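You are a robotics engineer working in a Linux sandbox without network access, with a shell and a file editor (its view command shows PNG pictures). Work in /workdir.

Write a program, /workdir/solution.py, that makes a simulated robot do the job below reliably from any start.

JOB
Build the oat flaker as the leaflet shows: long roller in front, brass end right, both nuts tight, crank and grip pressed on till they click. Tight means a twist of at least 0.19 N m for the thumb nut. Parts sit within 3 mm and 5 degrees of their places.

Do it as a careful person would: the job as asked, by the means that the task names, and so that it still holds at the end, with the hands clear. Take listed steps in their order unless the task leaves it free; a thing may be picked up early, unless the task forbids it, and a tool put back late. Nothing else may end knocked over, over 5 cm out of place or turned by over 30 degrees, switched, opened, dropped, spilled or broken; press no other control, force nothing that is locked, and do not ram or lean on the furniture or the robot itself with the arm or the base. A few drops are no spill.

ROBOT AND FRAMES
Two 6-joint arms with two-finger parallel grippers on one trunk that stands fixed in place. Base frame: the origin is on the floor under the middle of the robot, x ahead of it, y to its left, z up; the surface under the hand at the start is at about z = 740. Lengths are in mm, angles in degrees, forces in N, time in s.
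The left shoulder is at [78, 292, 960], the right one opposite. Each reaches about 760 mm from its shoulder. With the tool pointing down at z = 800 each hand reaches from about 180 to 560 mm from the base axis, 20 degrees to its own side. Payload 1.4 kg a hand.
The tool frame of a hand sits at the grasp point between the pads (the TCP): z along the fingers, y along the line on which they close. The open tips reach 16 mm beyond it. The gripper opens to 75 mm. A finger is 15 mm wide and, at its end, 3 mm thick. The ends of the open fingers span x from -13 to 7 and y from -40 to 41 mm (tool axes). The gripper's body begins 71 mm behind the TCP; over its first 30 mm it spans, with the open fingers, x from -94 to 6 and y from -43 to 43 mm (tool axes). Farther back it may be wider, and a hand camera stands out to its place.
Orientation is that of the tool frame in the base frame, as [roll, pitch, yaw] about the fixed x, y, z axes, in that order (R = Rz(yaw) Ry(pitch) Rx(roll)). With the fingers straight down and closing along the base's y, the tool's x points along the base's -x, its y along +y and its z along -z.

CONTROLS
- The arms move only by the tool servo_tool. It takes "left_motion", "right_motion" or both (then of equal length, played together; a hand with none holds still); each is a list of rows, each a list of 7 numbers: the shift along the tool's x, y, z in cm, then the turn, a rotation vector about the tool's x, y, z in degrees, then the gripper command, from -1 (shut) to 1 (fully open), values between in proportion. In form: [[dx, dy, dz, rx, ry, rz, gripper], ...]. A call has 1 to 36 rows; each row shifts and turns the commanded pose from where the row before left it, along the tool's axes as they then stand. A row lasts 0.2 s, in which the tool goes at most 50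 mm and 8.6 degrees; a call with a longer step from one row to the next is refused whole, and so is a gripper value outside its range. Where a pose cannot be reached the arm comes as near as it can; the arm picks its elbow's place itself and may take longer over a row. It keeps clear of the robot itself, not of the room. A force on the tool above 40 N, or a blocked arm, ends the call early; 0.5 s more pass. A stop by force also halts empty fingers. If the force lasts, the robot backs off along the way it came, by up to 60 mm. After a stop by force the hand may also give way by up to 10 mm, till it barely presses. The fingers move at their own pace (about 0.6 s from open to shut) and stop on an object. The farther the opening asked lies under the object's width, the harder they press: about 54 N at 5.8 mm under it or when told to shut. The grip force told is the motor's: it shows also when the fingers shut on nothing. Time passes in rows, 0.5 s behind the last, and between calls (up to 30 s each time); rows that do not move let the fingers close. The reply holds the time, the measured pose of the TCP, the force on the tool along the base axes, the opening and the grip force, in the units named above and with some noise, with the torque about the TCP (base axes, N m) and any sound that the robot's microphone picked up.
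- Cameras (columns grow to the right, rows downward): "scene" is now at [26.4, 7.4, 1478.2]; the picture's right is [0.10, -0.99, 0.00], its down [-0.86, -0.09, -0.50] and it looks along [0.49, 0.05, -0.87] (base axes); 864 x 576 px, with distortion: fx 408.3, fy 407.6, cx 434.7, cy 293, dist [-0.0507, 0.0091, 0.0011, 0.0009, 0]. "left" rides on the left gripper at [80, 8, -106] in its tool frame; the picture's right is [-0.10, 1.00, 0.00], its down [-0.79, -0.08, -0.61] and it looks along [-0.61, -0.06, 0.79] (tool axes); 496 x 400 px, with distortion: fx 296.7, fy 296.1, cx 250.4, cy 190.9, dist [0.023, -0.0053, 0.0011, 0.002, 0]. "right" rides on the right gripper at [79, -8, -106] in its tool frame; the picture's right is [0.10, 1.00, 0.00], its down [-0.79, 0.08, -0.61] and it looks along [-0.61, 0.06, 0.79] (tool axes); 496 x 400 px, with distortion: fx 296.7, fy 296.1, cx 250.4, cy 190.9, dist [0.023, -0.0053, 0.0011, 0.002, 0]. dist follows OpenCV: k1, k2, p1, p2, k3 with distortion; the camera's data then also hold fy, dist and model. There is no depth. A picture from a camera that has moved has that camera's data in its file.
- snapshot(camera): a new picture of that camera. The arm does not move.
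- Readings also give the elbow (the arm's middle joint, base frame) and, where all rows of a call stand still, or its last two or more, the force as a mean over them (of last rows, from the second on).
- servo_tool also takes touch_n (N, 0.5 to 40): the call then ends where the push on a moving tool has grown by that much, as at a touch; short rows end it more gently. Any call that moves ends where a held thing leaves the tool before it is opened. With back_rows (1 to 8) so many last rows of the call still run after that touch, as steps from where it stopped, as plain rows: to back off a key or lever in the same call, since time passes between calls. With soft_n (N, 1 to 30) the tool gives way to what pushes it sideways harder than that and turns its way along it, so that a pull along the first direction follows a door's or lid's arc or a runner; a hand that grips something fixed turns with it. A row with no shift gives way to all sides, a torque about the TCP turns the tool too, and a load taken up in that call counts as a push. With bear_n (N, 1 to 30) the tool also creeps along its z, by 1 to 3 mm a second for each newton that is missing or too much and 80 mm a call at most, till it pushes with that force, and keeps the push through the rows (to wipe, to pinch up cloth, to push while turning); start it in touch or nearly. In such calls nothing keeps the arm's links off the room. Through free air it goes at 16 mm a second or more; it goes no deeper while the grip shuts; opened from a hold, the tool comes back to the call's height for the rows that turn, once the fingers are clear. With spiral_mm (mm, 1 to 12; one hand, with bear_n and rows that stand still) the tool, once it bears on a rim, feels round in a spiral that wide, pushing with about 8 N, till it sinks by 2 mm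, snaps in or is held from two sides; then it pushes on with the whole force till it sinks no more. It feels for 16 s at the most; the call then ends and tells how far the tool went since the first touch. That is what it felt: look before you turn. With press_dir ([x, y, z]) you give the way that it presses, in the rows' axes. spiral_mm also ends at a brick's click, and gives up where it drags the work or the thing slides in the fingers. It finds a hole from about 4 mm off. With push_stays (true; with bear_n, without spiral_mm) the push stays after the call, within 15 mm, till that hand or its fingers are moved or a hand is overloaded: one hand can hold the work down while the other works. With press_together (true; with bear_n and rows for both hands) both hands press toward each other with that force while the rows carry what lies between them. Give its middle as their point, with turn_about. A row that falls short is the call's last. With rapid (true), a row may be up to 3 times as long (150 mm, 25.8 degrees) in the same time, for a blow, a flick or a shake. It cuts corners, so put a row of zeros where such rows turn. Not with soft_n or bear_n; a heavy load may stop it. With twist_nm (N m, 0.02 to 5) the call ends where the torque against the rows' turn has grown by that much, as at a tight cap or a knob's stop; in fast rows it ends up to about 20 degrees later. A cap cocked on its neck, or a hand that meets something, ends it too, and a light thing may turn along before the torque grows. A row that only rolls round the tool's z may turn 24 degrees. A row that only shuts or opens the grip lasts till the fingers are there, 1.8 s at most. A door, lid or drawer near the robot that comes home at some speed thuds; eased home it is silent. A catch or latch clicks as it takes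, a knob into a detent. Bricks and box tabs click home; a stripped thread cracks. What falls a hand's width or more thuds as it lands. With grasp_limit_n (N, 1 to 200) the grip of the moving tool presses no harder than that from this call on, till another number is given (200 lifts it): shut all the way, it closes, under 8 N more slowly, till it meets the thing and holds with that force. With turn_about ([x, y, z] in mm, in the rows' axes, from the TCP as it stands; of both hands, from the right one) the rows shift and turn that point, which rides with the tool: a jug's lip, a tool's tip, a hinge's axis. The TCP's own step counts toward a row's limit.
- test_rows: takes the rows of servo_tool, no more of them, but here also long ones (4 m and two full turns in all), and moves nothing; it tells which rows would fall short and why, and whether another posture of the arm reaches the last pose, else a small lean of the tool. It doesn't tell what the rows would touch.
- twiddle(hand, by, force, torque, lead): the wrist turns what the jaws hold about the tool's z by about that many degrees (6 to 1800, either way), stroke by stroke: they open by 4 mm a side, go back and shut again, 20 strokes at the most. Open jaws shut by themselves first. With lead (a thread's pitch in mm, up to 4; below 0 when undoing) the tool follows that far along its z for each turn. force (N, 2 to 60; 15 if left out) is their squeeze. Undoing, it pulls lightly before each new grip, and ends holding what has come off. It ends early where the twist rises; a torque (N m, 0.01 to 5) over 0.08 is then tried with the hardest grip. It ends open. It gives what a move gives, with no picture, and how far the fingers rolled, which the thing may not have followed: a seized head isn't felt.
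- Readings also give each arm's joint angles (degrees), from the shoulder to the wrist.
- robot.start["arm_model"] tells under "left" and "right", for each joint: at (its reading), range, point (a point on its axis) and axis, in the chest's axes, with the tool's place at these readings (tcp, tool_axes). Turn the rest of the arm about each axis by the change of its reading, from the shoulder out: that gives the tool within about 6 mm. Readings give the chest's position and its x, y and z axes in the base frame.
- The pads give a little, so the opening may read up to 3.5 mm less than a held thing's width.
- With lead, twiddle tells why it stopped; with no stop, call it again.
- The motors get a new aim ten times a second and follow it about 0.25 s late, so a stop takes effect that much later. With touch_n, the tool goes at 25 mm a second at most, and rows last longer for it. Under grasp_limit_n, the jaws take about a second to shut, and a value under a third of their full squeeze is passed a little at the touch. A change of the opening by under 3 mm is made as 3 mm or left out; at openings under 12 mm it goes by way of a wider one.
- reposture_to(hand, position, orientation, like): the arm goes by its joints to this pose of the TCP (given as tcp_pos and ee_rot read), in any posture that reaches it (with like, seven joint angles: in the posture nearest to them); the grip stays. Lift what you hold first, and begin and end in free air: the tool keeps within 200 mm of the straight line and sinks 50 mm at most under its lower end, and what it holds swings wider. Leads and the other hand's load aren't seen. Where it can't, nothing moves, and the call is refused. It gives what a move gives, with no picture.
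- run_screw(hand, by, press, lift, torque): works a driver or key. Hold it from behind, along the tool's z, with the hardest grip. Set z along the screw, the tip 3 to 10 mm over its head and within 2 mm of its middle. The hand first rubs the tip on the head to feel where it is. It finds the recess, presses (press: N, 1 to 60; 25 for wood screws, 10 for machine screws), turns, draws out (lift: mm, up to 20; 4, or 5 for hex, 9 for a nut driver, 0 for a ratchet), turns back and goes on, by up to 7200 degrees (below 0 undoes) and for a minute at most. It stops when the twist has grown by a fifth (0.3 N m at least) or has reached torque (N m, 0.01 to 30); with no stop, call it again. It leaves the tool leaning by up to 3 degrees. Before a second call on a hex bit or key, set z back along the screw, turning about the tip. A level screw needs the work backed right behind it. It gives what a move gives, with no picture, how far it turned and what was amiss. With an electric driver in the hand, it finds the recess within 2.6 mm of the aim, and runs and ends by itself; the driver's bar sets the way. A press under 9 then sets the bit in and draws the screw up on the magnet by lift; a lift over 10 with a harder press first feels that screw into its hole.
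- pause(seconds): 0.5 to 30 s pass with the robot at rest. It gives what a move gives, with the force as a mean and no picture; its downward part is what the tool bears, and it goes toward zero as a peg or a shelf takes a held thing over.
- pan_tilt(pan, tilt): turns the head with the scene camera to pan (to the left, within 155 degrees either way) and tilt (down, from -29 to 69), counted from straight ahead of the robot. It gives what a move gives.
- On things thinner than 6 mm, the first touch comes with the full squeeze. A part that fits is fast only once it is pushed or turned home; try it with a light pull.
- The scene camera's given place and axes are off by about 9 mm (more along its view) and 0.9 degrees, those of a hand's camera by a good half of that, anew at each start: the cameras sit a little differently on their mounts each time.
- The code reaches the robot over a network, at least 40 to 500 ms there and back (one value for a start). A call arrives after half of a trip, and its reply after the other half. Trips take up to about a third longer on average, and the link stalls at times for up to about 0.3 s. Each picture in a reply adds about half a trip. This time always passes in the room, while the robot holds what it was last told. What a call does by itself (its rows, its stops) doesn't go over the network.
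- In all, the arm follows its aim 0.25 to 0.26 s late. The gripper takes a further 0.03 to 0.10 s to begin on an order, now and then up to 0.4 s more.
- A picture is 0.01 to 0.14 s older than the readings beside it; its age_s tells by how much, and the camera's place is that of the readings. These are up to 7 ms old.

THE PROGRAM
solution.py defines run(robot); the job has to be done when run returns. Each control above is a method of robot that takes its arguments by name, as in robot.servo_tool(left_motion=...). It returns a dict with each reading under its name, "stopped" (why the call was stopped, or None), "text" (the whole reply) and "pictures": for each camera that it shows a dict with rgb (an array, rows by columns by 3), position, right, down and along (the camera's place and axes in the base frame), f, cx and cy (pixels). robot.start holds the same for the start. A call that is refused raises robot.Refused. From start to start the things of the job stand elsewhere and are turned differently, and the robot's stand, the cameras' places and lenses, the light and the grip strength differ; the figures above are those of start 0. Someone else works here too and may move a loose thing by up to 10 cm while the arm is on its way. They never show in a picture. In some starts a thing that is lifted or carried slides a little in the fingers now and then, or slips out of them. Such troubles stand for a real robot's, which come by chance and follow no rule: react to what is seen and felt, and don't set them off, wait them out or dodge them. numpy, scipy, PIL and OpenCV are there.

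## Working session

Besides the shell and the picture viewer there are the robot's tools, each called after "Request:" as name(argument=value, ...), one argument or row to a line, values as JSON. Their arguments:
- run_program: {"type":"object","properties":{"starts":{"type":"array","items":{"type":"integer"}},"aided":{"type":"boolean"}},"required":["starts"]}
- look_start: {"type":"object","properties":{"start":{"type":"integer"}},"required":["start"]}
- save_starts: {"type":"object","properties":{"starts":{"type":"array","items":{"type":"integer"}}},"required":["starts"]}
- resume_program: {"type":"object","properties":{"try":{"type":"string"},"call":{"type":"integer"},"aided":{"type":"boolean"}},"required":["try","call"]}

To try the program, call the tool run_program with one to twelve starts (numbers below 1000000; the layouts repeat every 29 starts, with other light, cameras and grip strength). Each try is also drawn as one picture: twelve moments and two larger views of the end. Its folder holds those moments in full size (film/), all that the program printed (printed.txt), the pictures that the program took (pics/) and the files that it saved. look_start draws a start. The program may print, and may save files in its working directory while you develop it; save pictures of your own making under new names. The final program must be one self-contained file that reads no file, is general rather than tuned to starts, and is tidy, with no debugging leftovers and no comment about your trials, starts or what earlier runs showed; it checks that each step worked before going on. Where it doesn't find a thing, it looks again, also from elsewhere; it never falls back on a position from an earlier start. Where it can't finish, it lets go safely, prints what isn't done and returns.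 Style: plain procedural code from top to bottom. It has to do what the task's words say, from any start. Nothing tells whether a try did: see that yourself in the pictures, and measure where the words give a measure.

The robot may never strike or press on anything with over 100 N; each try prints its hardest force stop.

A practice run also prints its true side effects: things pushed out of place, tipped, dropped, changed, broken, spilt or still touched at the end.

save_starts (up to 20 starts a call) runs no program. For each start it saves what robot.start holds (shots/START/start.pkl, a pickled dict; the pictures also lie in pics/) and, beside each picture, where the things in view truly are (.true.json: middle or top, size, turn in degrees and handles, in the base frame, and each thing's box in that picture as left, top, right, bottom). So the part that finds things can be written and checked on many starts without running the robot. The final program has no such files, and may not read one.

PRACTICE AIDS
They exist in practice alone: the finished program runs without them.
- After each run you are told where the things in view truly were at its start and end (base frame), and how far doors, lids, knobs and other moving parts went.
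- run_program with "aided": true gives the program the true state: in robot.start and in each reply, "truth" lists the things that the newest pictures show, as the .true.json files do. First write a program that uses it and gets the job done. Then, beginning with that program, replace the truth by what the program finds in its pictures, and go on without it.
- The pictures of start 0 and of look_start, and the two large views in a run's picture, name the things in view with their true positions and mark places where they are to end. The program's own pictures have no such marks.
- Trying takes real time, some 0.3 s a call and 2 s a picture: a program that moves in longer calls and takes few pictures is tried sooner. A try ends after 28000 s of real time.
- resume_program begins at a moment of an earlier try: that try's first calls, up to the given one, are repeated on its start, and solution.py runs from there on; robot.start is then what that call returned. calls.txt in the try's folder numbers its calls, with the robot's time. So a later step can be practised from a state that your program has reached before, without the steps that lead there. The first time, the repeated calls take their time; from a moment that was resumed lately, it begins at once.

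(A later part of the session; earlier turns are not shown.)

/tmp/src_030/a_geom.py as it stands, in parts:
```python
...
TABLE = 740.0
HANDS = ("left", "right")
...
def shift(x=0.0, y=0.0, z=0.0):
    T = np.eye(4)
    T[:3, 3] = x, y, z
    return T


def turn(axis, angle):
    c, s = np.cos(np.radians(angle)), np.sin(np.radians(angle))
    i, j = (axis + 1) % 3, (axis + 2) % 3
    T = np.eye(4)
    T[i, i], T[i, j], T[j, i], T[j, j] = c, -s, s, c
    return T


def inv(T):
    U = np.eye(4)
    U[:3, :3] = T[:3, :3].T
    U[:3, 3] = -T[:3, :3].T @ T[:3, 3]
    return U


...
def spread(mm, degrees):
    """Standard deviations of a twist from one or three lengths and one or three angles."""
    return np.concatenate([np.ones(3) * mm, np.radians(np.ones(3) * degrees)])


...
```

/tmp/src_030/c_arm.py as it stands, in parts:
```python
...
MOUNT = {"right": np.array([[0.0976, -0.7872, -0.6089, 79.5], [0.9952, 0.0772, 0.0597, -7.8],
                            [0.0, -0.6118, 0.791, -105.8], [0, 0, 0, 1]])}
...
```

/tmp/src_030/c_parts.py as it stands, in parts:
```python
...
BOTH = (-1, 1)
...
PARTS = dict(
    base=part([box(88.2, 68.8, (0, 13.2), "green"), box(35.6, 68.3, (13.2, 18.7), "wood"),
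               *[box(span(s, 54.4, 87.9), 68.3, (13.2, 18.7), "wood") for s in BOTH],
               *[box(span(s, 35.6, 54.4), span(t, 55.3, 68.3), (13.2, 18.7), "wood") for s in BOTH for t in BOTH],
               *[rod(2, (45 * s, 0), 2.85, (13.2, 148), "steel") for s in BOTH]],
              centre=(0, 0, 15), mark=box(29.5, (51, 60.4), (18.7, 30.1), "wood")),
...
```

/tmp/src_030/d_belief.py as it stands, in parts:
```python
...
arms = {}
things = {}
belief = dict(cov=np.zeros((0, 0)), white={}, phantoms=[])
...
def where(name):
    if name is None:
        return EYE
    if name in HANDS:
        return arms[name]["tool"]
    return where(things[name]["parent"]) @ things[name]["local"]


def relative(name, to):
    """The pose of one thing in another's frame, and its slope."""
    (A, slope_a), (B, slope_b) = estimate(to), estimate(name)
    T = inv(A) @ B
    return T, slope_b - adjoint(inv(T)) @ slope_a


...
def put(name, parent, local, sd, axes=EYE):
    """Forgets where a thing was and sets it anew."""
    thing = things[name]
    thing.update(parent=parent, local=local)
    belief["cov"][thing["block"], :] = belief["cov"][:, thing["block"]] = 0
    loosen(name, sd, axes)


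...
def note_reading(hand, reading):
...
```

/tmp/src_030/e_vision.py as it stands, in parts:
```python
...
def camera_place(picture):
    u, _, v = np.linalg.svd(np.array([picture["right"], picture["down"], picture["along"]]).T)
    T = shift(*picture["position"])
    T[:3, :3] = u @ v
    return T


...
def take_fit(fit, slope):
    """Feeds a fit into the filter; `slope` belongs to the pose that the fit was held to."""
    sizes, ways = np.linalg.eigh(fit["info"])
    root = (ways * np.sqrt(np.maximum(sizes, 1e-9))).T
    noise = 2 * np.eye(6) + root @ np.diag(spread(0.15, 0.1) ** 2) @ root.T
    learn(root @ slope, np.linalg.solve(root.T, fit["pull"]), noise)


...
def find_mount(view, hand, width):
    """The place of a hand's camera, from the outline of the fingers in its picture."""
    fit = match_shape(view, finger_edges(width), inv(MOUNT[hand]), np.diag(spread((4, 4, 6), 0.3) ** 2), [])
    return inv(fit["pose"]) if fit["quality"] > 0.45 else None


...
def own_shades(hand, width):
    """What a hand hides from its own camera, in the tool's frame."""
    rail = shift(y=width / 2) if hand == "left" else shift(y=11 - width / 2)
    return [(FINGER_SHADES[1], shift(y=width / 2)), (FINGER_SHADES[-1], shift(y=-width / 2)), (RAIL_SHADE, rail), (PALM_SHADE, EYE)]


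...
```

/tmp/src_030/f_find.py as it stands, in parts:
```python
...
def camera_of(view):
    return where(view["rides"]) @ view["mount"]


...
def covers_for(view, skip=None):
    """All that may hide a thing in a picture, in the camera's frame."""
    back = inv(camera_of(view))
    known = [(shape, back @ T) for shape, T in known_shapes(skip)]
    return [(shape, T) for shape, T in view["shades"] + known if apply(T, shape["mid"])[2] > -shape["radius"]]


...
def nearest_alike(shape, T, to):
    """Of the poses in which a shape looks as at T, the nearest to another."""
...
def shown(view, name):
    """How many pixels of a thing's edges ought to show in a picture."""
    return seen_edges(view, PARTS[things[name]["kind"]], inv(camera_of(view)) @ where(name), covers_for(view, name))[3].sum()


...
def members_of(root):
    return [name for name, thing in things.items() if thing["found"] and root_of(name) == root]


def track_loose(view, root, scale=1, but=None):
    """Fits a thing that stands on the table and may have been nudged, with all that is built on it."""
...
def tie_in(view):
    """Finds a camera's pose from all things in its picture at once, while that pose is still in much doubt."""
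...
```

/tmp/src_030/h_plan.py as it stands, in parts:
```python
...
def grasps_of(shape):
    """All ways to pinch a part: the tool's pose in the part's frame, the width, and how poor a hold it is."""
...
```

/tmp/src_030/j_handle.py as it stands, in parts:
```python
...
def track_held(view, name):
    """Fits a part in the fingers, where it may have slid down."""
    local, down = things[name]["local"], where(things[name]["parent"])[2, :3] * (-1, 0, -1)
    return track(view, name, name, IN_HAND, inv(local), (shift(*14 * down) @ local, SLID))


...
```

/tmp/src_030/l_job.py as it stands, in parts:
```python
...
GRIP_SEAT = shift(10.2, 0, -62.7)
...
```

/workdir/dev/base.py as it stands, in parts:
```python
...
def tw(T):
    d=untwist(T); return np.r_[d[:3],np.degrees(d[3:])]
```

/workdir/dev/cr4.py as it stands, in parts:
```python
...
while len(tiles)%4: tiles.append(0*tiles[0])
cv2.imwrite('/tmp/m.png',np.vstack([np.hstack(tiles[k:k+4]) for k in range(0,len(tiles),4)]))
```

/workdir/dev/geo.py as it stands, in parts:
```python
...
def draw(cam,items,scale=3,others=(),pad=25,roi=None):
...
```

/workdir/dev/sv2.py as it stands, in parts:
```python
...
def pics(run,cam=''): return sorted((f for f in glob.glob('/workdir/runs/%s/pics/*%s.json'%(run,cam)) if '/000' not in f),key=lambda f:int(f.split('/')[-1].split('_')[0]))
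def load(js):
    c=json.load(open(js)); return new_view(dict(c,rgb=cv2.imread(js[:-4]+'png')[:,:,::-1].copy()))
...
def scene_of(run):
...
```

View /tmp/m273.png

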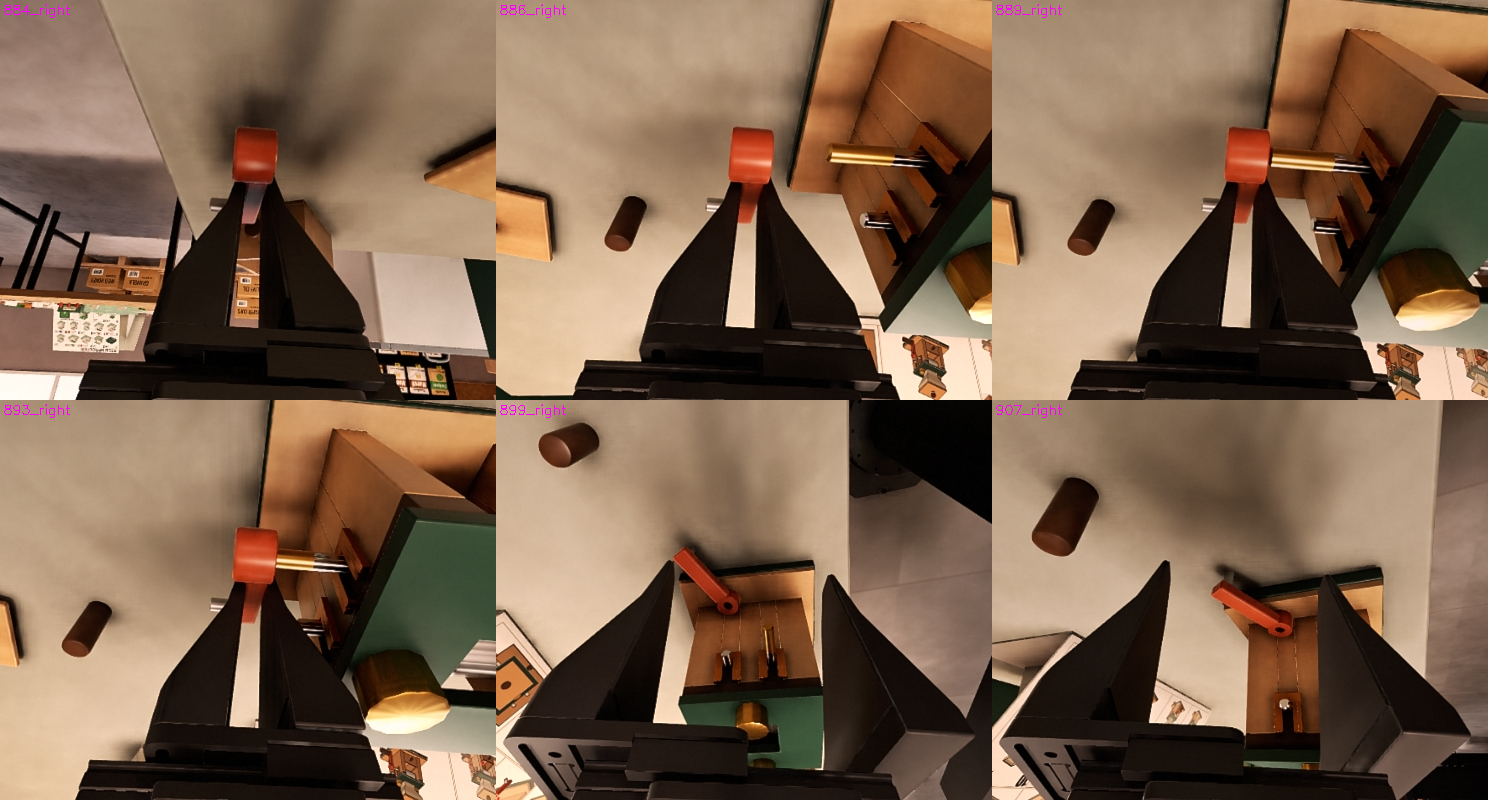

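View /tmp/m277b.png

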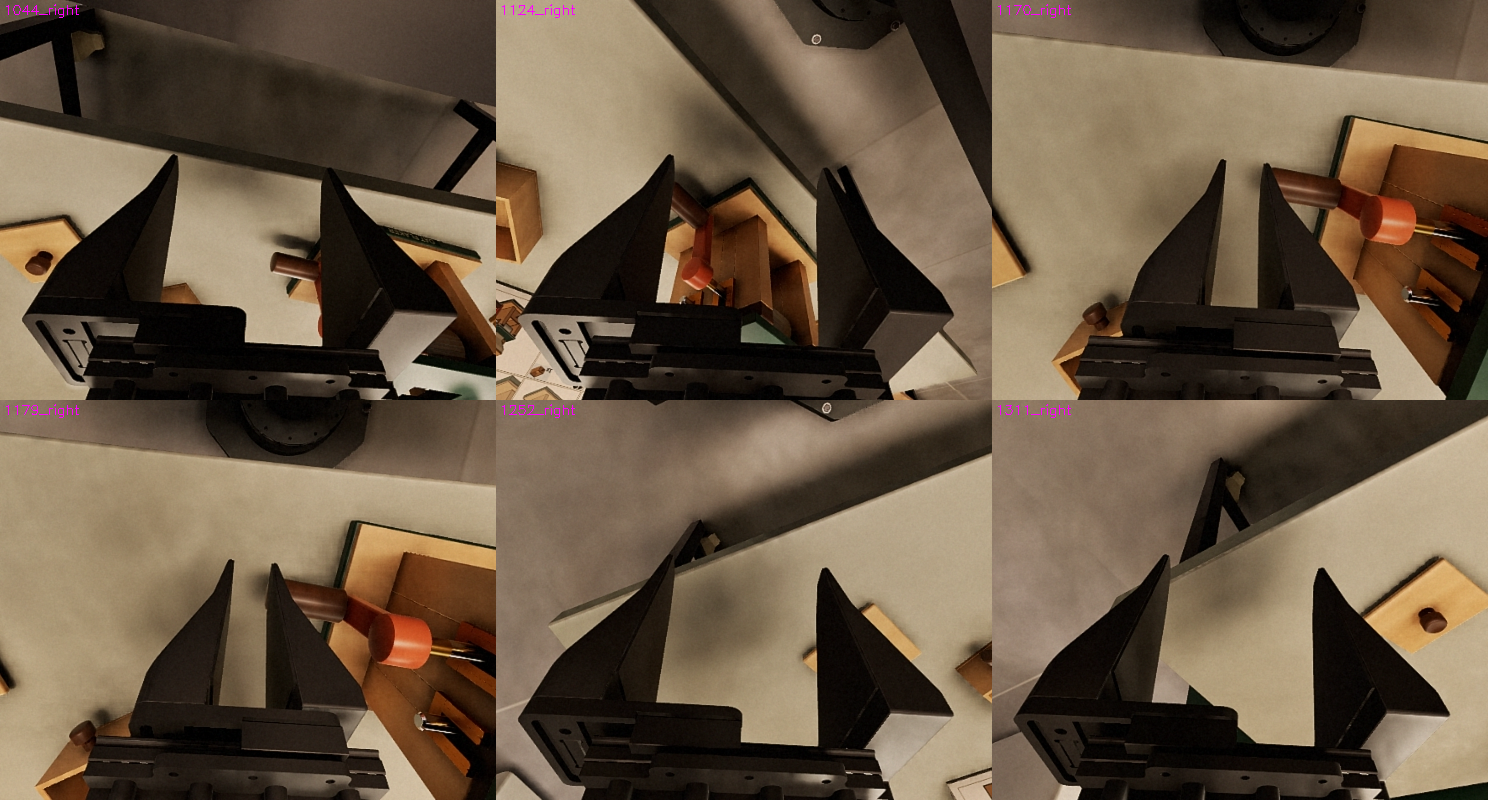

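```bash
cd /workdir && export OMP_NUM_THREADS=1 OPENBLAS_NUM_THREADS=1; sed -n 1,135p src/h_plan.py; cat > dev/held.py <<'EOF'
import sys
A=sys.argv[1:]; sys.argv=sys.argv[:1]
exec(open('/workdir/dev/sv2.py').read())
def hview(run,n,hand,width):
    v=dict(load('/workdir/runs/%s/pics/%03d_%s.json'%(run,n,hand)),rides=hand,shades=[])
    arm=arms[hand]; note_reading(hand,camera_place(v)@inv(MOUNT[hand])); v['mount']=arm['mount']; arm['width']=width
    v['shades']=[(shape,inv(v['mount'])@T) for shape,T in own_shades(hand,width)]
    return v
def setup(run):
    scene_of(run)
    for h in HANDS:
        arms[h]['mount']=None
        for f in pics(run,h)[:4]:
            if arms[h]['mount'] is None: arms[h]['mount']=find_mount(load(f),h,75)
_j=judged
def judged(view,name,covers,start=None):
    f=_j(view,name,covers,start)
    if f['quality']>0: print('    ',name,'q %.2f trust %.2f len %d strain %.1f'%(f['quality'],f['trust'],f['length'],f['strain']),'moves',tw(inv(where(name))@camera_of(view)@f['pose']))
    else: print('    ',name,'none')
    return f
def in_hand(v,name,hand,width):
    shape=PARTS[name]; G=grasps_of(shape); best=[]
    things[name]['found']=True; arms[hand].update(holds=name,span=width)
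    for T,w in zip(G['pose'],G['width']):
        for W in shape['twins']:
            L=inv(T)@W
            if abs(w-width)<0.5 and (where(hand)@L)[2,2]>0.985:
                put(name,hand,L,spread((1.5,0.4,1.5),(1,4,1))); f=_j(v,name,covers_for(v,name)); best.append((f['trust'],L,f))
            break
    t,L,f=max(best,key=lambda b:b[0]); put(name,hand,L,spread((1.5,0.4,1.5),(1,4,1))); take_fit(f,f['slope']); print('grasp',len(best),t,tw(inv(L)@things[name]['local'])); return L
if A:
    run,name,hand,width=A[0],A[1],A[2],float(A[3]); setup(run); ims=[]
    for k,n in enumerate(map(int,A[4:])):
        v=hview(run,n,hand,width)
        if not k: L=in_hand(v,name,hand,width); things[name]['gripped']=L
        print(n,track_held(v,name),tw(inv(L)@things[name]['local']))
        ims.append(draw(v,[(PARTS[name],inv(camera_of(v))@where(name))],1,v['shades'],pad=None))
    ims+=[0*ims[0]]*(-len(ims)%3); cv2.imwrite('/tmp/m.png',np.vstack([np.hstack(ims[i:i+3]) for i in range(0,len(ims),3)]))
EOF
timeout 100 python3 dev/held.py 030_start268 lid right 21.8 1029 1031 1034 1036 1038 1042
```

```text
# ------------------------------------------------------------------ choosing how to hold a part

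PAD_POINTS = (((-5, 0), 0.0), ((-1.5, 7), 0.2), ((0.5, 13), 0.7), ((4.3, 13.4), 1.1), ((-3.3, 13.4), 1.1))
STANDOFF = 45.0


def grasps_of(shape):
    """All ways to pinch a part: the tool's pose in the part's frame, the width, and how poor a hold it is."""
    if "grasps" not in shape:
        rows = []
        for centre, axis, width, fault in shape["pinches"]:
            across = np.cross(axis, X if abs(axis[0]) < 0.7 else Y)
            across = -Z if abs(axis[2]) < 0.01 else across
            lever = shape["centre"] - centre
            poor = fault + 0.008 * np.linalg.norm(lever) + 0.012 * abs(np.cross(lever, Z) @ axis)
            for side in BOTH:
                for angle in range(0, 360, 15):
                    for (x, z), shallow in PAD_POINTS:
                        rows.append((frame(centre, side * axis, across) @ turn(1, angle) @ shift(-x, 0, -z), width, poor + shallow, fault))
        shape["grasps"] = dict(zip(("pose", "width", "cost", "fault"), map(np.array, zip(*rows))), fits={})
    return shape["grasps"]


def openings_for(width):
    return [min(75.0, max(width + more, 13.0)) for more in (16, 10, 6)]


def self_fit(shape, g):
    """The openings with which the hand is clear of the part itself in this grasp."""
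    grasps = grasps_of(shape)
    if g not in grasps["fits"]:
        world, T = bounded([(shape, EYE, 0.0)]), grasps["pose"][g]
        body = [(PALM, T, 3.0), (LENS, T @ MOUNT["left"], 12.0)]
        good = room(body, world, 1.0, -1e6) >= 1 and all(
            room(finger_shapes(T, grasps["width"][g] + more), world, need, -1e6) >= need for more, need in ((3, 0.5), (6, 2.0)))
        grasps["fits"][g] = [width for width in openings_for(grasps["width"][g])
                             if good and room(finger_shapes(T, width), world, 1.2, -1e6) >= 1.2]
    return grasps["fits"][g]


def pose_cost(hand, T, width, ways=()):
    """How awkward tool poses are for a hand, with these shifts of them; infinite if out of reach or in the table."""
    spare = slack(hand, T)
    for way in ways:
        spare = np.minimum(spare, slack(hand, shift(*way) @ T) + 1)
    tips = T[..., 2, 3] + 16 * T[..., 2, 2] + np.minimum(-5 * T[..., 2, 0], 6.3 * T[..., 2, 0]) - np.abs(T[..., 2, 1]) * (width / 2 + 6)
    body = T[..., 2, 3] + (T[..., 2, :3] @ LOW_POINTS[hand].T).min(-1)
    gaze = T[..., 2, :3] @ MOUNT[hand][:3, 2]
    cost = 3.0 / (1 + np.maximum(spare, 0) / 4) + 0.5 * (1 + T[..., 2, 2]) + 0.05 * np.maximum(TABLE + 25 - body, 0) + 2 * np.maximum(gaze + 0.3, 0)
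    if arms[hand]["shunned"]:
        cost = cost + 0.5 * (np.abs(joints_for(hand, T)[..., None, :] - arms[hand]["shunned"]).max(-1) < 15).sum(-1) ** 1.5
    return np.where((spare > 0.5) & (tips > TABLE + 0.8) & (body > TABLE + 3) & (T[..., 2, 2] < 0.1), cost, np.inf)


def access(hand, T, openings, world):
    """An opening and a straight way out from the tool pose T, past all things, or None."""
    up = Z - T[2, 1] * T[:3, 1]
    for opening in openings:
        if room(robot_shapes(hand, T, opening), world, 0.7) < 0.7:
            continue
        for way in (-T[:3, 2], up - T[:3, 2], up):
            way = way * STANDOFF / (np.linalg.norm(way) + 1e-9)
            if slack(hand, shift(*way) @ T) > 0 and all(
                    room(robot_shapes(hand, shift(*way * share) @ T, opening), world, need) >= need
                    for share, need in ((1.0, 5.0), (0.2, 0.7), (0.45, 0.7), (0.7, 1.5))):
                return opening, way
    return None


def stance(name, pose, out=25 * Z, fine=False, sighted=False, likes=None):
    """The costs of all grasps on a part at a pose that it leaves or reaches along `out`, by hand, like pose and grasp.
    They may be limited to fine ones, and to those in which the hand's camera looks down."""
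    shape = PARTS[things[name]["kind"]]
    grasps, likes = grasps_of(shape), shape["alike"] if likes is None else likes
    T = (pose @ likes)[:, None] @ grasps["pose"]
    cost = np.array([pose_cost(hand, T, grasps["width"], (out,)) for hand in HANDS])
    if fine:
        cost[:, :, grasps["fault"] >= ROUGH] = np.inf
    if sighted:
        cost[:, T[..., 2, :3] @ MOUNT["left"][:3, 2] > 0] = np.inf
    worlds = [surroundings(hand, (name,), PARKED[OTHER[hand]]) for hand in HANDS]
    return dict(shape=shape, pose=pose, likes=likes, out=out, tools=T, cost=cost, worlds=worlds, known={})


def checked_hold(at, h, g):
    """The cheapest way for a hand to take a grasp without touching anything else, or None."""
    if (h, g) not in at["known"]:
        at["known"][h, g] = None
        shape, hand, openings = at["shape"], HANDS[h], self_fit(at["shape"], g)
        for v in np.argsort(at["cost"][h, :, g])[:8] if openings else ():
            if not np.isfinite(at["cost"][h, v, g]):
                break
            T, width, pose = at["tools"][v, g], grasps_of(shape)["width"][g], at["pose"] @ at["likes"][v]
            cramped = 4 - room(finger_shapes(T, width - 1), at["worlds"][h], 4.0, TABLE - 2)
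            found = cramped < 2.5 and access(hand, T, openings, bounded(at["worlds"][h]["items"] + [(shape, pose, 0.0)]))
            shares = np.linspace(0, 1, 2 + int(np.linalg.norm(at["out"]) / 25))[1:]
            if found and all(room(robot_shapes(hand, shift(*at["out"] * share) @ T, width), at["worlds"][h], 0.7) >= 0.7 for share in shares):
                cost = at["cost"][h, v, g] + 0.06 * (width + 16 - found[0]) + 0.5 * cramped
                at["known"][h, g] = dict(hand=hand, g=g, like=at["likes"][v], opening=found[0], way=found[1], cost=cost, pose=pose)
                break
    return at["known"][h, g]


def ranked(cost, most):
    order = np.argsort(cost, axis=None)[:most]
    return [np.unravel_index(k, cost.shape) for k in order[np.isfinite(cost.ravel()[order])]]


def common_grasp(start, end):
    """The best grasp that is good both where a part is and where it goes."""
    own = grasps_of(start["shape"])["cost"]
    cost = start["cost"].min(1) + end["cost"].min(1) + own
    best, least = None, np.inf
    for h, g in ranked(cost, 900):
        if cost[h, g] >= least - 0.1:
            break
        holds = checked_hold(end, h, g) and (checked_hold(start, h, g), checked_hold(end, h, g))
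        if holds and holds[0] and holds[0]["cost"] + holds[1]["cost"] + own[g] < least:
            best, least = holds, holds[0]["cost"] + holds[1]["cost"] + own[g]
    return best


def varied_holds(at, most=60):
    """Good holds on a part, for each direction from which a hand can come a deep one and a shallow one."""
    grasps, found = grasps_of(at["shape"]), {}
    for h, g in ranked(at["cost"].min(1) + grasps["cost"], 1200):
        key = (h, g % len(PAD_POINTS) < 2, *np.round(grasps["pose"][g, :3, 1:3].ravel(), 2))
        if key not in found and len(found) < most and checked_hold(at, h, g):
            found[key] = checked_hold(at, h, g)
    return list(found.values())


def hold_costs(shape, poses, holds):
grasp 120 0.6095249902579439 [ 0.69 -0.17 -0.77 -0.05 -0.38  0.73]
     lid q 0.63 trust 0.63 len 1230 strain 0.2 moves [ 0.04 -0.1  -0.04 -0.03 -0.01 -0.09]
     lid q 0.60 trust 0.59 len 1261 strain 1.0 moves [ 0.35 -0.31 -0.24 -0.91 -0.4  -0.7 ]
     lid q 0.61 trust 0.59 len 1297 strain 7.1 moves [-3.18  2.79 15.88 -0.17 -0.12 -0.13]
1029 True [ 0.73 -0.25 -0.8  -0.07 -0.39  0.66]
     lid q 0.45 trust 0.42 len 1253 strain 9.5 moves [ 0.52 -0.27 -0.18 -0.93 -0.75 -0.42]
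     lid q 0.49 trust 0.44 len 1287 strain 11.4 moves [ 1.53 -3.15 -0.49 -6.17 -2.45  0.9 ]
     lid q 0.35 trust 0.00 len 1174 strain 8.2 moves [10.61 -9.33 -1.88 -0.66 -1.39 -0.03]
1031 False [ 0.73 -0.25 -0.8  -0.07 -0.39  0.66]
     lid q 0.57 trust 0.57 len 1219 strain 0.6 moves [-0.23  0.14  0.06  0.31  0.16  0.02]
     lid q 0.55 trust 0.52 len 1315 strain 3.1 moves [-2.01  1.52  0.28 -1.4  -1.49 -0.34]
     lid q 0.63 trust 0.62 len 1224 strain 2.9 moves [ 6.17 -5.4   0.03 -0.04 -0.89 -0.13]
1034 True [ 0.54 -0.1  -0.75  0.2  -0.21  0.67]
     lid q 0.48 trust 0.44 len 1239 strain 7.7 moves [ 0.12 -0.38 -0.12 -0.66 -0.88  0.32]
     lid q 0.54 trust 0.49 len 1306 strain 3.3 moves [-2.27  2.14  0.72 -1.44 -1.13 -0.01]
     lid q 0.62 trust 0.59 len 1233 strain 2.8 moves [ 4.93 -3.93  2.75 -0.16 -1.    0.16]
1036 True [  4.51  -3.14 -11.94  -0.03  -1.13   0.78]
     lid q 0.54 trust 0.54 len 1234 strain 0.6 moves [-0.28 -0.05  0.06 -0.01  0.25 -0.07]
     lid q 0.39 trust 0.00 len 1188 strain 11.6 moves [ 5.82 -2.36 -2.43 -0.23 -2.94 -0.25]
     lid q 0.54 trust 0.00 len 1123 strain 8.9 moves [  9.21 -10.22 -11.4    0.57   0.39  -0.27]
1038 True [  4.31  -3.15 -11.9   -0.01  -0.93   0.74]
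     lid q 0.45 trust 0.44 len 1235 strain 1.8 moves [-0.13  0.53  0.23  0.61  0.14  0.1 ]
     lid q 0.42 trust 0.39 len 1185 strain 9.6 moves [ 5.37 -3.93 -3.48  0.04 -1.22  0.35]
     lid q 0.32 trust 0.00 len 1157 strain 7.1 moves [ 9.72 -8.28  4.71 -0.22 -1.03  0.15]
1042 True [  4.14  -2.73 -11.74   0.49  -0.75   0.8 ]
```

View /tmp/m.png

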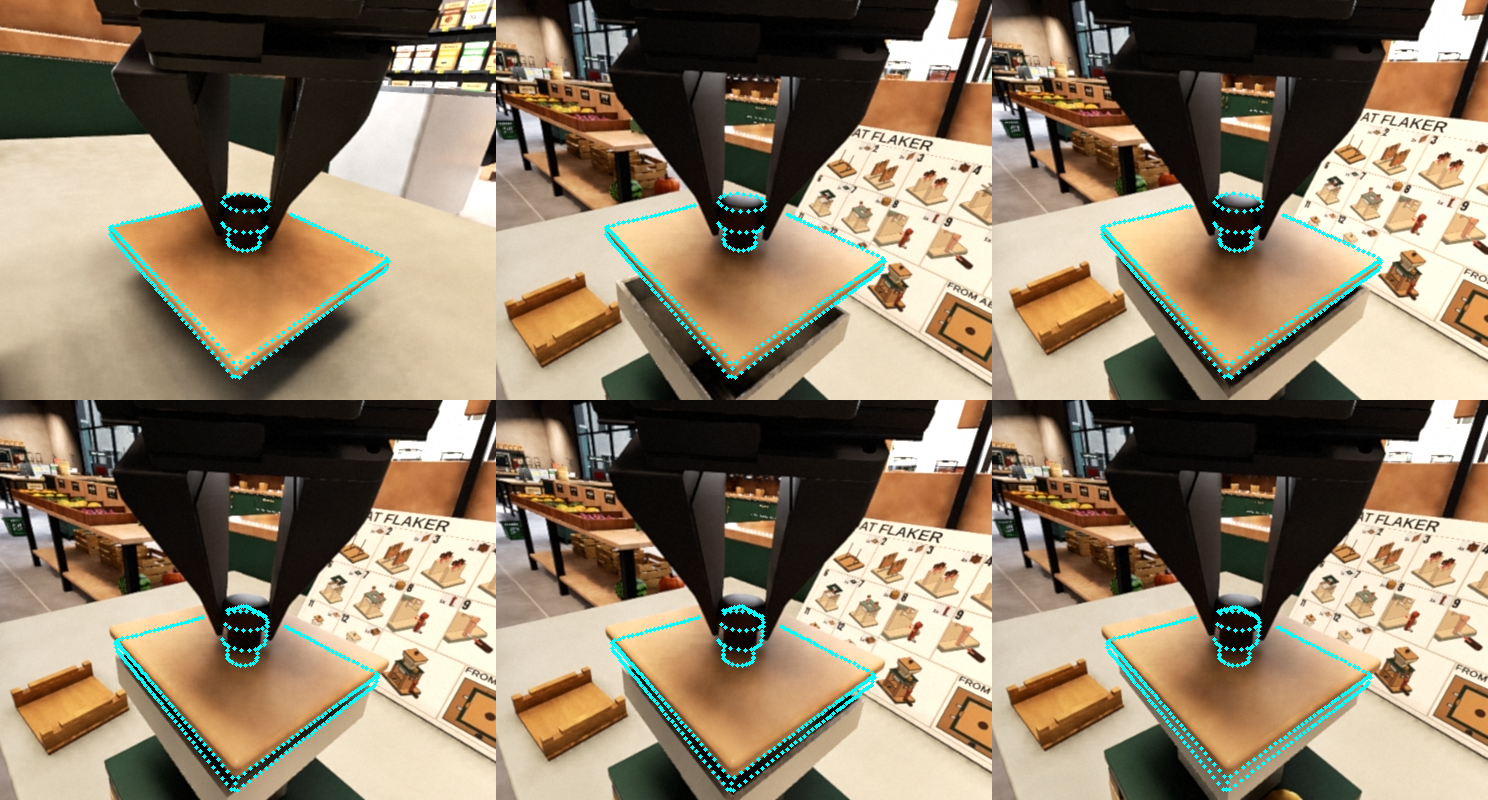

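```bash
cd /workdir && export OMP_NUM_THREADS=1 OPENBLAS_NUM_THREADS=1; cp /tmp/m.png /tmp/m268b.png; timeout 100 python3 dev/held.py 030_start277 hopper right 3 1013 1015 1018 1022; cp /tmp/m.png /tmp/m277c.png; cat src/e_vision.py | sed -n 1,175p
```

```text
grasp 60 0.5337950715750858 [ 0.44 -0.29 -0.6   0.18 -0.36 -0.16]
     hopper q 0.73 trust 0.54 len 1839 strain 0.1 moves [ 0.05 -0.1  -0.01 -0.01 -0.01  0.04]
     hopper q 0.72 trust 0.54 len 1838 strain 0.0 moves [ 0.1  -0.08  0.   -0.   -0.03  0.1 ]
     hopper q 0.72 trust 0.52 len 1841 strain 4.7 moves [-0.09 -0.85 13.95 -0.01  0.04 -0.23]
1013 True [ 0.48 -0.38 -0.62  0.17 -0.38 -0.13]
     hopper q 0.76 trust 0.74 len 1824 strain 5.7 moves [ 0.16  1.1  -0.78  1.02  0.    0.19]
     hopper q 0.78 trust 0.74 len 1732 strain 13.2 moves [ 0.59  9.87 -6.72  9.29 -0.11  0.44]
     hopper q 0.81 trust 0.79 len 1724 strain 6.7 moves [ 0.61  9.82  6.77 10.12 -0.03  0.35]
1015 True [ 1.   10.31 -7.79 10.29 -0.45  0.21]
     hopper q 0.81 trust 0.81 len 1725 strain 0.2 moves [-0.04  0.25  0.01  0.    0.03 -0.04]
     hopper q 0.80 trust 0.80 len 1727 strain 0.3 moves [0.28 0.09 0.02 0.   0.01 0.36]
     hopper q 0.82 trust 0.80 len 1727 strain 4.6 moves [ 0.04 -0.15 14.    0.01  0.01 -0.1 ]
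1018 True [ 0.96 10.54 -7.75 10.3  -0.42  0.17]
     hopper q 0.80 trust 0.80 len 1729 strain 1.0 moves [-0.09  0.49  0.03  0.01  0.02 -0.09]
     hopper q 0.79 trust 0.79 len 1726 strain 0.2 moves [ 0.23 -0.33  0.03 -0.02  0.04  0.26]
     hopper q 0.81 trust 0.79 len 1725 strain 4.8 moves [-0.13  0.03 14.02  0.01  0.03 -0.25]
1022 True [ 0.89 10.96 -7.66 10.34 -0.39  0.1 ]


# ------------------------------------------------------------------ matching shapes to pictures

def camera_place(picture):
    u, _, v = np.linalg.svd(np.array([picture["right"], picture["down"], picture["along"]]).T)
    T = shift(*picture["position"])
    T[:3, :3] = u @ v
    return T


def pixels(view, Q):
    z = np.maximum(Q[..., 2], 1.0)
    x, y = Q[..., 0] / z, Q[..., 1] / z
    k1, k2, p1, p2 = view["dist"][:4]
    r = np.minimum(x * x + y * y, 2.5)
    gain = 1 + k1 * r + k2 * r * r
    return np.stack([view["f"] * (x * gain + 2 * p1 * x * y + p2 * (r + 2 * x * x)) + view["cx"],
                     view["fy"] * (y * gain + p1 * (r + 2 * y * y) + 2 * p2 * x * y) + view["cy"]], -1)


def hidden(shape, T, Q):
    """Which points Q, in the camera's frame, lie behind the shape at pose T."""
    out = np.zeros(len(Q), bool)
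    middle = apply(T, shape["mid"])
    share = np.clip(Q @ middle / (Q * Q).sum(1), 0, 1)
    near = np.linalg.norm(Q * share[:, None] - middle, axis=1) < shape["radius"]
    if near.any():
        planes = shape["planes"]
        ahead = planes[:, :, :3] @ (T[:3, :3].T @ T[:3, 3]) - planes[:, :, 3] - 0.2
        pace = planes[:, :, :3] @ (Q[near] @ T[:3, :3]).T
        share = ahead[:, :, None] / np.where(np.abs(pace) < 1e-9, 1e-9, pace)
        enters = np.where(pace <= -1e-9, share, 0).max(1)
        leaves = np.where(pace > -1e-9, share, 1).min(1)
        out[near] = (np.maximum(enters, 0) < np.minimum(leaves, 1)).any(0)
    return out


def in_sight(view, Q, chosen, covers):
    """Of the chosen points, those that are in the picture and not covered."""
    uv = pixels(view, Q)
    height, width = view["rgb"].shape[:2]
    chosen = np.flatnonzero(chosen & (Q[:, 2] > 20) & (uv > 2).all(1) & (uv < (width - 3, height - 3)).all(1))
    for shape, T in covers:
        if len(chosen):
            chosen = chosen[~hidden(shape, T, Q[chosen])]
    return chosen, uv[chosen]


def seen_edges(view, shape, T, covers):
    """The edge points of a shape that show: index, pixel, normal in the picture and length in pixels."""
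    edge, R = shape["edge"], T[:3, :3]
    Q = apply(T, edge[:, :3])
    outline = (edge[:, 6:9] @ R.T * Q).sum(1) * (edge[:, 9:12] @ R.T * Q).sum(1) < 0
    index, uv = in_sight(view, Q, outline | (edge[:, 12] == 0), [(shape, T), *covers])
    along = (pixels(view, Q[index] + 0.1 * edge[index, 3:6] @ R.T) - uv) * 10
    scale = np.linalg.norm(along, axis=1) + 1e-9
    return index, uv, along[:, ::-1] * (-1, 1) / scale[:, None], scale * edge[index, 13]


def seen_skin(view, shape, T, covers):
    """The face points of a shape that show: index, pixel and area in pixels."""
    Q = apply(T, shape["skin"])
    facing = -(shape["normals"] @ T[:3, :3].T * Q).sum(1)
    index, uv = in_sight(view, Q, facing > 0, [(shape, T), *covers])
    return index, uv, shape["patch"] * view["f"] ** 2 * facing[index] / Q[index, 2] ** 3


def edge_slope(view, T, P, normal):
    """How far edge points move along their normals in the picture when the shape is twisted."""
    Q = apply(T, P)
    pull = normal * (view["f"], view["fy"]) / Q[:, 2:]
    pull = np.c_[pull, -(pull * Q[:, :2]).sum(1) / Q[:, 2]] @ T[:3, :3]
    return np.c_[pull, np.cross(P, pull)]


def edge_peaks(view, uv, normal, reach):
    """Places and strengths of the steps in brightness or colour along each normal."""
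    s = np.arange(-reach - 1, reach + 1.01, 0.5)
    line = 0
    for aside in (-1.2, 0, 1.2):
        at = (uv[:, None] + s[:, None] * normal[:, None] + aside * (normal[:, ::-1] * (1, -1))[:, None]).astype(np.float32)
        line = line + cv2.remap(view["tone"], at[..., 0], at[..., 1], cv2.INTER_LINEAR, borderMode=cv2.BORDER_REPLICATE) / 3
    line = np.exp(line)
    step = np.linalg.norm(line[:, 2:] - line[:, :-2], axis=2)
    before, here, after = step[:, :-2], step[:, 1:-1], step[:, 2:]
    peak = (here > before) & (here >= after)
    contrast = (here / line[:, 2:-2].mean(2)) ** 2
    return (s[2:-2] + 0.25 * peak * (before - after) / np.minimum(before - 2 * here + after, -1e-6),
            peak * contrast / (contrast + 0.06 ** 2))


def fit_edges(view, shape, T, expected, doubt, covers, widths=(3, 2, 1)):
    """Draws a shape onto the edges of the picture, held near its expected pose by the covariance `doubt`."""
    hold = np.linalg.inv(doubt + np.diag(spread(0.1, 0.05) ** 2))
    for width in widths:
        index, uv, normal, length = seen_edges(view, shape, T, covers)
        if length.sum() < 25:
            return dict(pose=T, quality=0.0, length=0.0)
        place, strength = edge_peaks(view, uv, normal, int(2.5 * width + 1))
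        P, share, rows = shape["edge"][index, :3], np.minimum(length / 6, 1), np.arange(len(index))
        for narrow in (width, 0.8 * width, 0.65 * width):
            miss = place - ((pixels(view, apply(T, P)) - uv) * normal).sum(1)[:, None]
            match = strength * np.exp(-0.5 * (miss / narrow) ** 2)
            miss, match = miss[rows, match.argmax(1)], match.max(1)
            slope = edge_slope(view, T, P, normal)
            weight = match * share / max(narrow, 0.7) ** 2
            info, pull = slope.T @ (slope * weight[:, None]), slope.T @ (weight * miss)
            step = np.linalg.solve(info + hold, pull - hold @ untwist(inv(expected) @ T))
            T = T @ twist(step)
    off = untwist(inv(expected) @ T)
    return dict(pose=T, quality=match @ share / share.sum(), length=length.sum(), info=info,
                pull=pull - info @ step + info @ off, strain=off @ hold @ off)


def edge_map(view, blur):
    """Edge strength for each of 12 directions of the normal, flattened."""
    if ("edges", blur) not in view:
        gx, gy = (cv2.Sobel(view["tone"], cv2.CV_32F, k, 1 - k, scale=1 / 8) for k in (1, 0))
        xx, yy, xy = (gx * gx).sum(2), (gy * gy).sum(2), (gx * gy).sum(2)
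        layers = []
        for a in np.arange(12) * np.pi / 12:
            power = np.maximum(np.cos(a) ** 2 * xx + np.sin(a) ** 2 * yy + np.sin(2 * a) * xy, 0)
            layer = np.sqrt(power) / (np.sqrt(power) + 0.08) * (power / (xx + yy + 1e-9)) ** 4
            layer = cv2.dilate(layer.astype(np.float32), np.ones((2 * int(blur) - 1,) * 2, np.uint8))
            layers.append(cv2.GaussianBlur(layer, (0, 0), 0.8 * blur))
        view["edges", blur] = np.array(layers)
    return view["edges", blur]


def thinned(weights, most):
    return np.searchsorted(np.cumsum(weights), (np.arange(most) + 0.5) / most * weights.sum())


def direction(normal):
    return np.round(np.arctan2(normal[:, 1], normal[:, 0]) * 12 / np.pi).astype(int) % 12


def look_up(maps, layer, uv):
    at = np.round(uv).astype(int)
    return maps[layer, np.clip(at[..., 1], 0, maps.shape[1] - 1), np.clip(at[..., 0], 0, maps.shape[2] - 1)]


def guesses(view, shape, T, doubt, covers, count=4):
    """The poses within the doubt about T whose edges match the picture best."""
    index, uv, normal, length = seen_edges(view, shape, T, covers)
    if length.sum() < 25:
        return []
    few = thinned(length, 120)
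    P, normal = shape["edge"][index[few], :3], normal[few]
    root = np.linalg.cholesky(doubt + np.diag(spread(0.01, 0.01) ** 2))
    _, sizes, ways = np.linalg.svd(edge_slope(view, T, P, normal) @ root / np.sqrt(len(P)), full_matrices=False)
    if sizes[0] < 0.8:
        return [T]
    pitch = 1.5
    while np.prod(2 * np.floor(3.2 * sizes / pitch) + 1) > 30000:
        pitch *= 1.15
    grid = np.array(list(itertools.product(*[np.arange(-int(3.2 * s / pitch), int(3.2 * s / pitch) + 1) * pitch / s for s in sizes])))
    grid = grid[(grid ** 2).sum(1) < 14]
    steps = grid @ ways @ root.T
    turned = np.cross(steps[:, None, 3:], P)
    Q = apply(T, P + steps[:, None, :3] + turned + np.cross(steps[:, None, 3:], turned) / 2)
    score = look_up(edge_map(view, 1 if pitch < 2.5 else 2 if pitch < 5 else 3), direction(normal), pixels(view, Q)).mean(1)
    score -= 0.002 * (grid ** 2).sum(1)
    found = []
    while len(found) < count and score.max() > 0:
        best = score.argmax()
        found.append(T @ twist(steps[best]))
        score[np.linalg.norm((grid - grid[best]) * sizes, axis=1) < 2 * pitch] = 0
    return found


def match_shape(view, shape, T, doubt, covers):
    fits = [fit_edges(view, shape, start, T, doubt, covers) for start in guesses(view, shape, T, doubt, covers)]
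    return max(fits, key=lambda fit: fit["quality"] - 0.003 * fit.get("strain", 0), default=dict(quality=0.0, length=0.0))
```

```bash
cd /workdir && export OMP_NUM_THREADS=1 OPENBLAS_NUM_THREADS=1; sed -n 175,220p src/e_vision.py | grep -n -A6 "def new_view"; cat > /tmp/t277.py <<'EOF'
import sys
exec(open('/workdir/dev/held.py').read())
run='030_start277'; setup(run); hand='right'
def build(x,y,yaw):
    def P(n,h,T): put(n,h,T,spread(0.5,0.5)); things[n].update(found=True,placed=True)
    P('base',None,shift(x,y,TABLE)@turn(2,yaw))
    for k,s in enumerate(BOTH):
        P('cheek %d'%(k+1),'base',shift(45*s,0,13.2)); P('keeper %d'%(k+1),'base',shift(45*s,0,105.2)); P('nut %d'%(k+1),'base',shift(45*s,0,137.9))
    P('short','base',shift(0,18.6,100.2)); P('long','base',shift(0,-18.6,100.2)); P('deck','base',shift(0,0,130.2)); P('crank','long',shift(86)); P('grip','crank',GRIP_SEAT)
build(402,48,-95.5)
loud=judged; judged=_j
for n in (964,999,1000):
    v=hview(run,n,hand,75 if n>1020 else 0); print(n,tie_in(v))
v=hview(run,1013,hand,3); L=in_hand(v,'hopper',hand,3); ims=[]
for n in (1015,1018,1022):
    v=hview(run,n,hand,3); judged=_j; track_held(v,'hopper'); print(n,'before',tw(inv(where('deck'))@nearest_alike(PARTS['hopper'],where('hopper'),where('deck'))),{m:round(shown(v,m)) for m in members_of('base') if shown(v,m)})
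    judged=loud; print(track_loose(v,'base'),'after',tw(inv(where('deck'))@nearest_alike(PARTS['hopper'],where('hopper'),where('deck'))))
    T,s=relative('hopper','deck'); print('sd',np.sqrt(np.diag(s@belief['cov']@s.T))[:3])
    ims.append(draw(v,[(PARTS[t['kind']],inv(camera_of(v))@where(m)) for m,t in things.items() if t['found']],2,v['shades'],pad=None)[400:])
cv2.imwrite('/tmp/m.png',np.vstack(ims))
EOF
timeout 100 python3 /tmp/t277.py; awk '$1>=962 && $1<=984' runs/030_start277/calls.txt | tr '\n' ';'
```

```text
45:def new_view(picture):
46-    return dict(picture, tone=cv2.GaussianBlur(np.log(picture["rgb"].astype(np.float32) + 30), (0, 0), 0.6))
964 True
999 True
1000 True
grasp 60 0.7221140607733308 [ 0.44 -0.29 -0.6   0.18 -0.36 -0.16]
1015 before [ -3.02 -15.3   28.89  -8.17   1.71  -0.17] {'deck': 105, 'nut 1': 78, 'nut 2': 23}
     deck q 0.82 trust 0.73 len 124 strain 9.6 moves [-5.11 -0.32  4.32  0.6   1.16 -0.51]
     deck q 0.80 trust 0.73 len 126 strain 6.0 moves [-5.56  1.06  3.12  0.68  1.36 -0.9 ]
     nut 1 q 0.77 trust 0.77 len 117 strain 1.1 moves [-0.74  0.2  -0.57  0.07 -0.14 -0.04]
True after [  1.71 -15.17  25.14  -8.85   0.59   0.2 ]
sd [0.55 1.3  0.72]
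1018 before [-0.15 -2.71 10.46  0.38  0.37 -0.46] {'deck': 101, 'nut 1': 163, 'nut 2': 52}
     nut 1 q 0.81 trust 0.77 len 169 strain 1.5 moves [-0.22 -0.91  1.02  0.3   0.34  0.04]
     nut 1 q 0.81 trust 0.77 len 169 strain 1.4 moves [-0.23 -0.96  1.04  0.31  0.35  0.07]
     deck q 0.81 trust 0.56 len 101 strain 1.6 moves [-0.37  0.09  0.14  0.18  0.14 -0.09]
True after [-0.01 -2.12  9.92  0.36  0.16 -0.47]
sd [0.49 1.27 0.66]
1022 before [ 0.62 -1.21  0.31  0.3   0.19 -0.3 ] {'deck': 93, 'nut 1': 178, 'nut 2': 92}
     nut 1 q 0.64 trust 0.57 len 214 strain 2.3 moves [ 0.68 -1.18  0.63 -0.12  0.22  0.1 ]
     nut 1 q 0.64 trust 0.58 len 214 strain 1.2 moves [ 0.75 -1.38  0.72 -0.12  0.24  0.34]
     nut 2 q 0.77 trust 0.70 len 106 strain 4.1 moves [ 0.39 -2.11 -0.66  0.31  0.27 -0.49]
     deck q 0.73 trust 0.51 len 89 strain 0.6 moves [-0.02 -0.02  0.15  0.1   0.13 -0.13]
True after [-0.07  0.75  0.    0.26 -0.25  0.12]
sd [0.46 0.93 0.55]
962 2308.8 s snapshot;963 2312.0 s servo_tool;964 2313.9 s servo_tool;965 2315.1 s servo_tool;966 2315.3 s snapshot;967 2317.5 s servo_tool;968 2319.4 s servo_tool;969 2319.5 s snapshot;970 2323.7 s servo_tool;971 2323.9 s snapshot;972 2328.7 s servo_tool;973 2332.2 s servo_tool;974 2332.3 s snapshot;975 2337.1 s servo_tool;976 2342.8 s servo_tool;977 2343.0 s snapshot;978 2360.6 s servo_tool;979 2360.7 s snapshot;980 2372.1 s servo_tool;981 2372.3 s snapshot;982 2378.6 s servo_tool;983 2378.8 s snapshot;984 2386.7 s servo_tool;
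```

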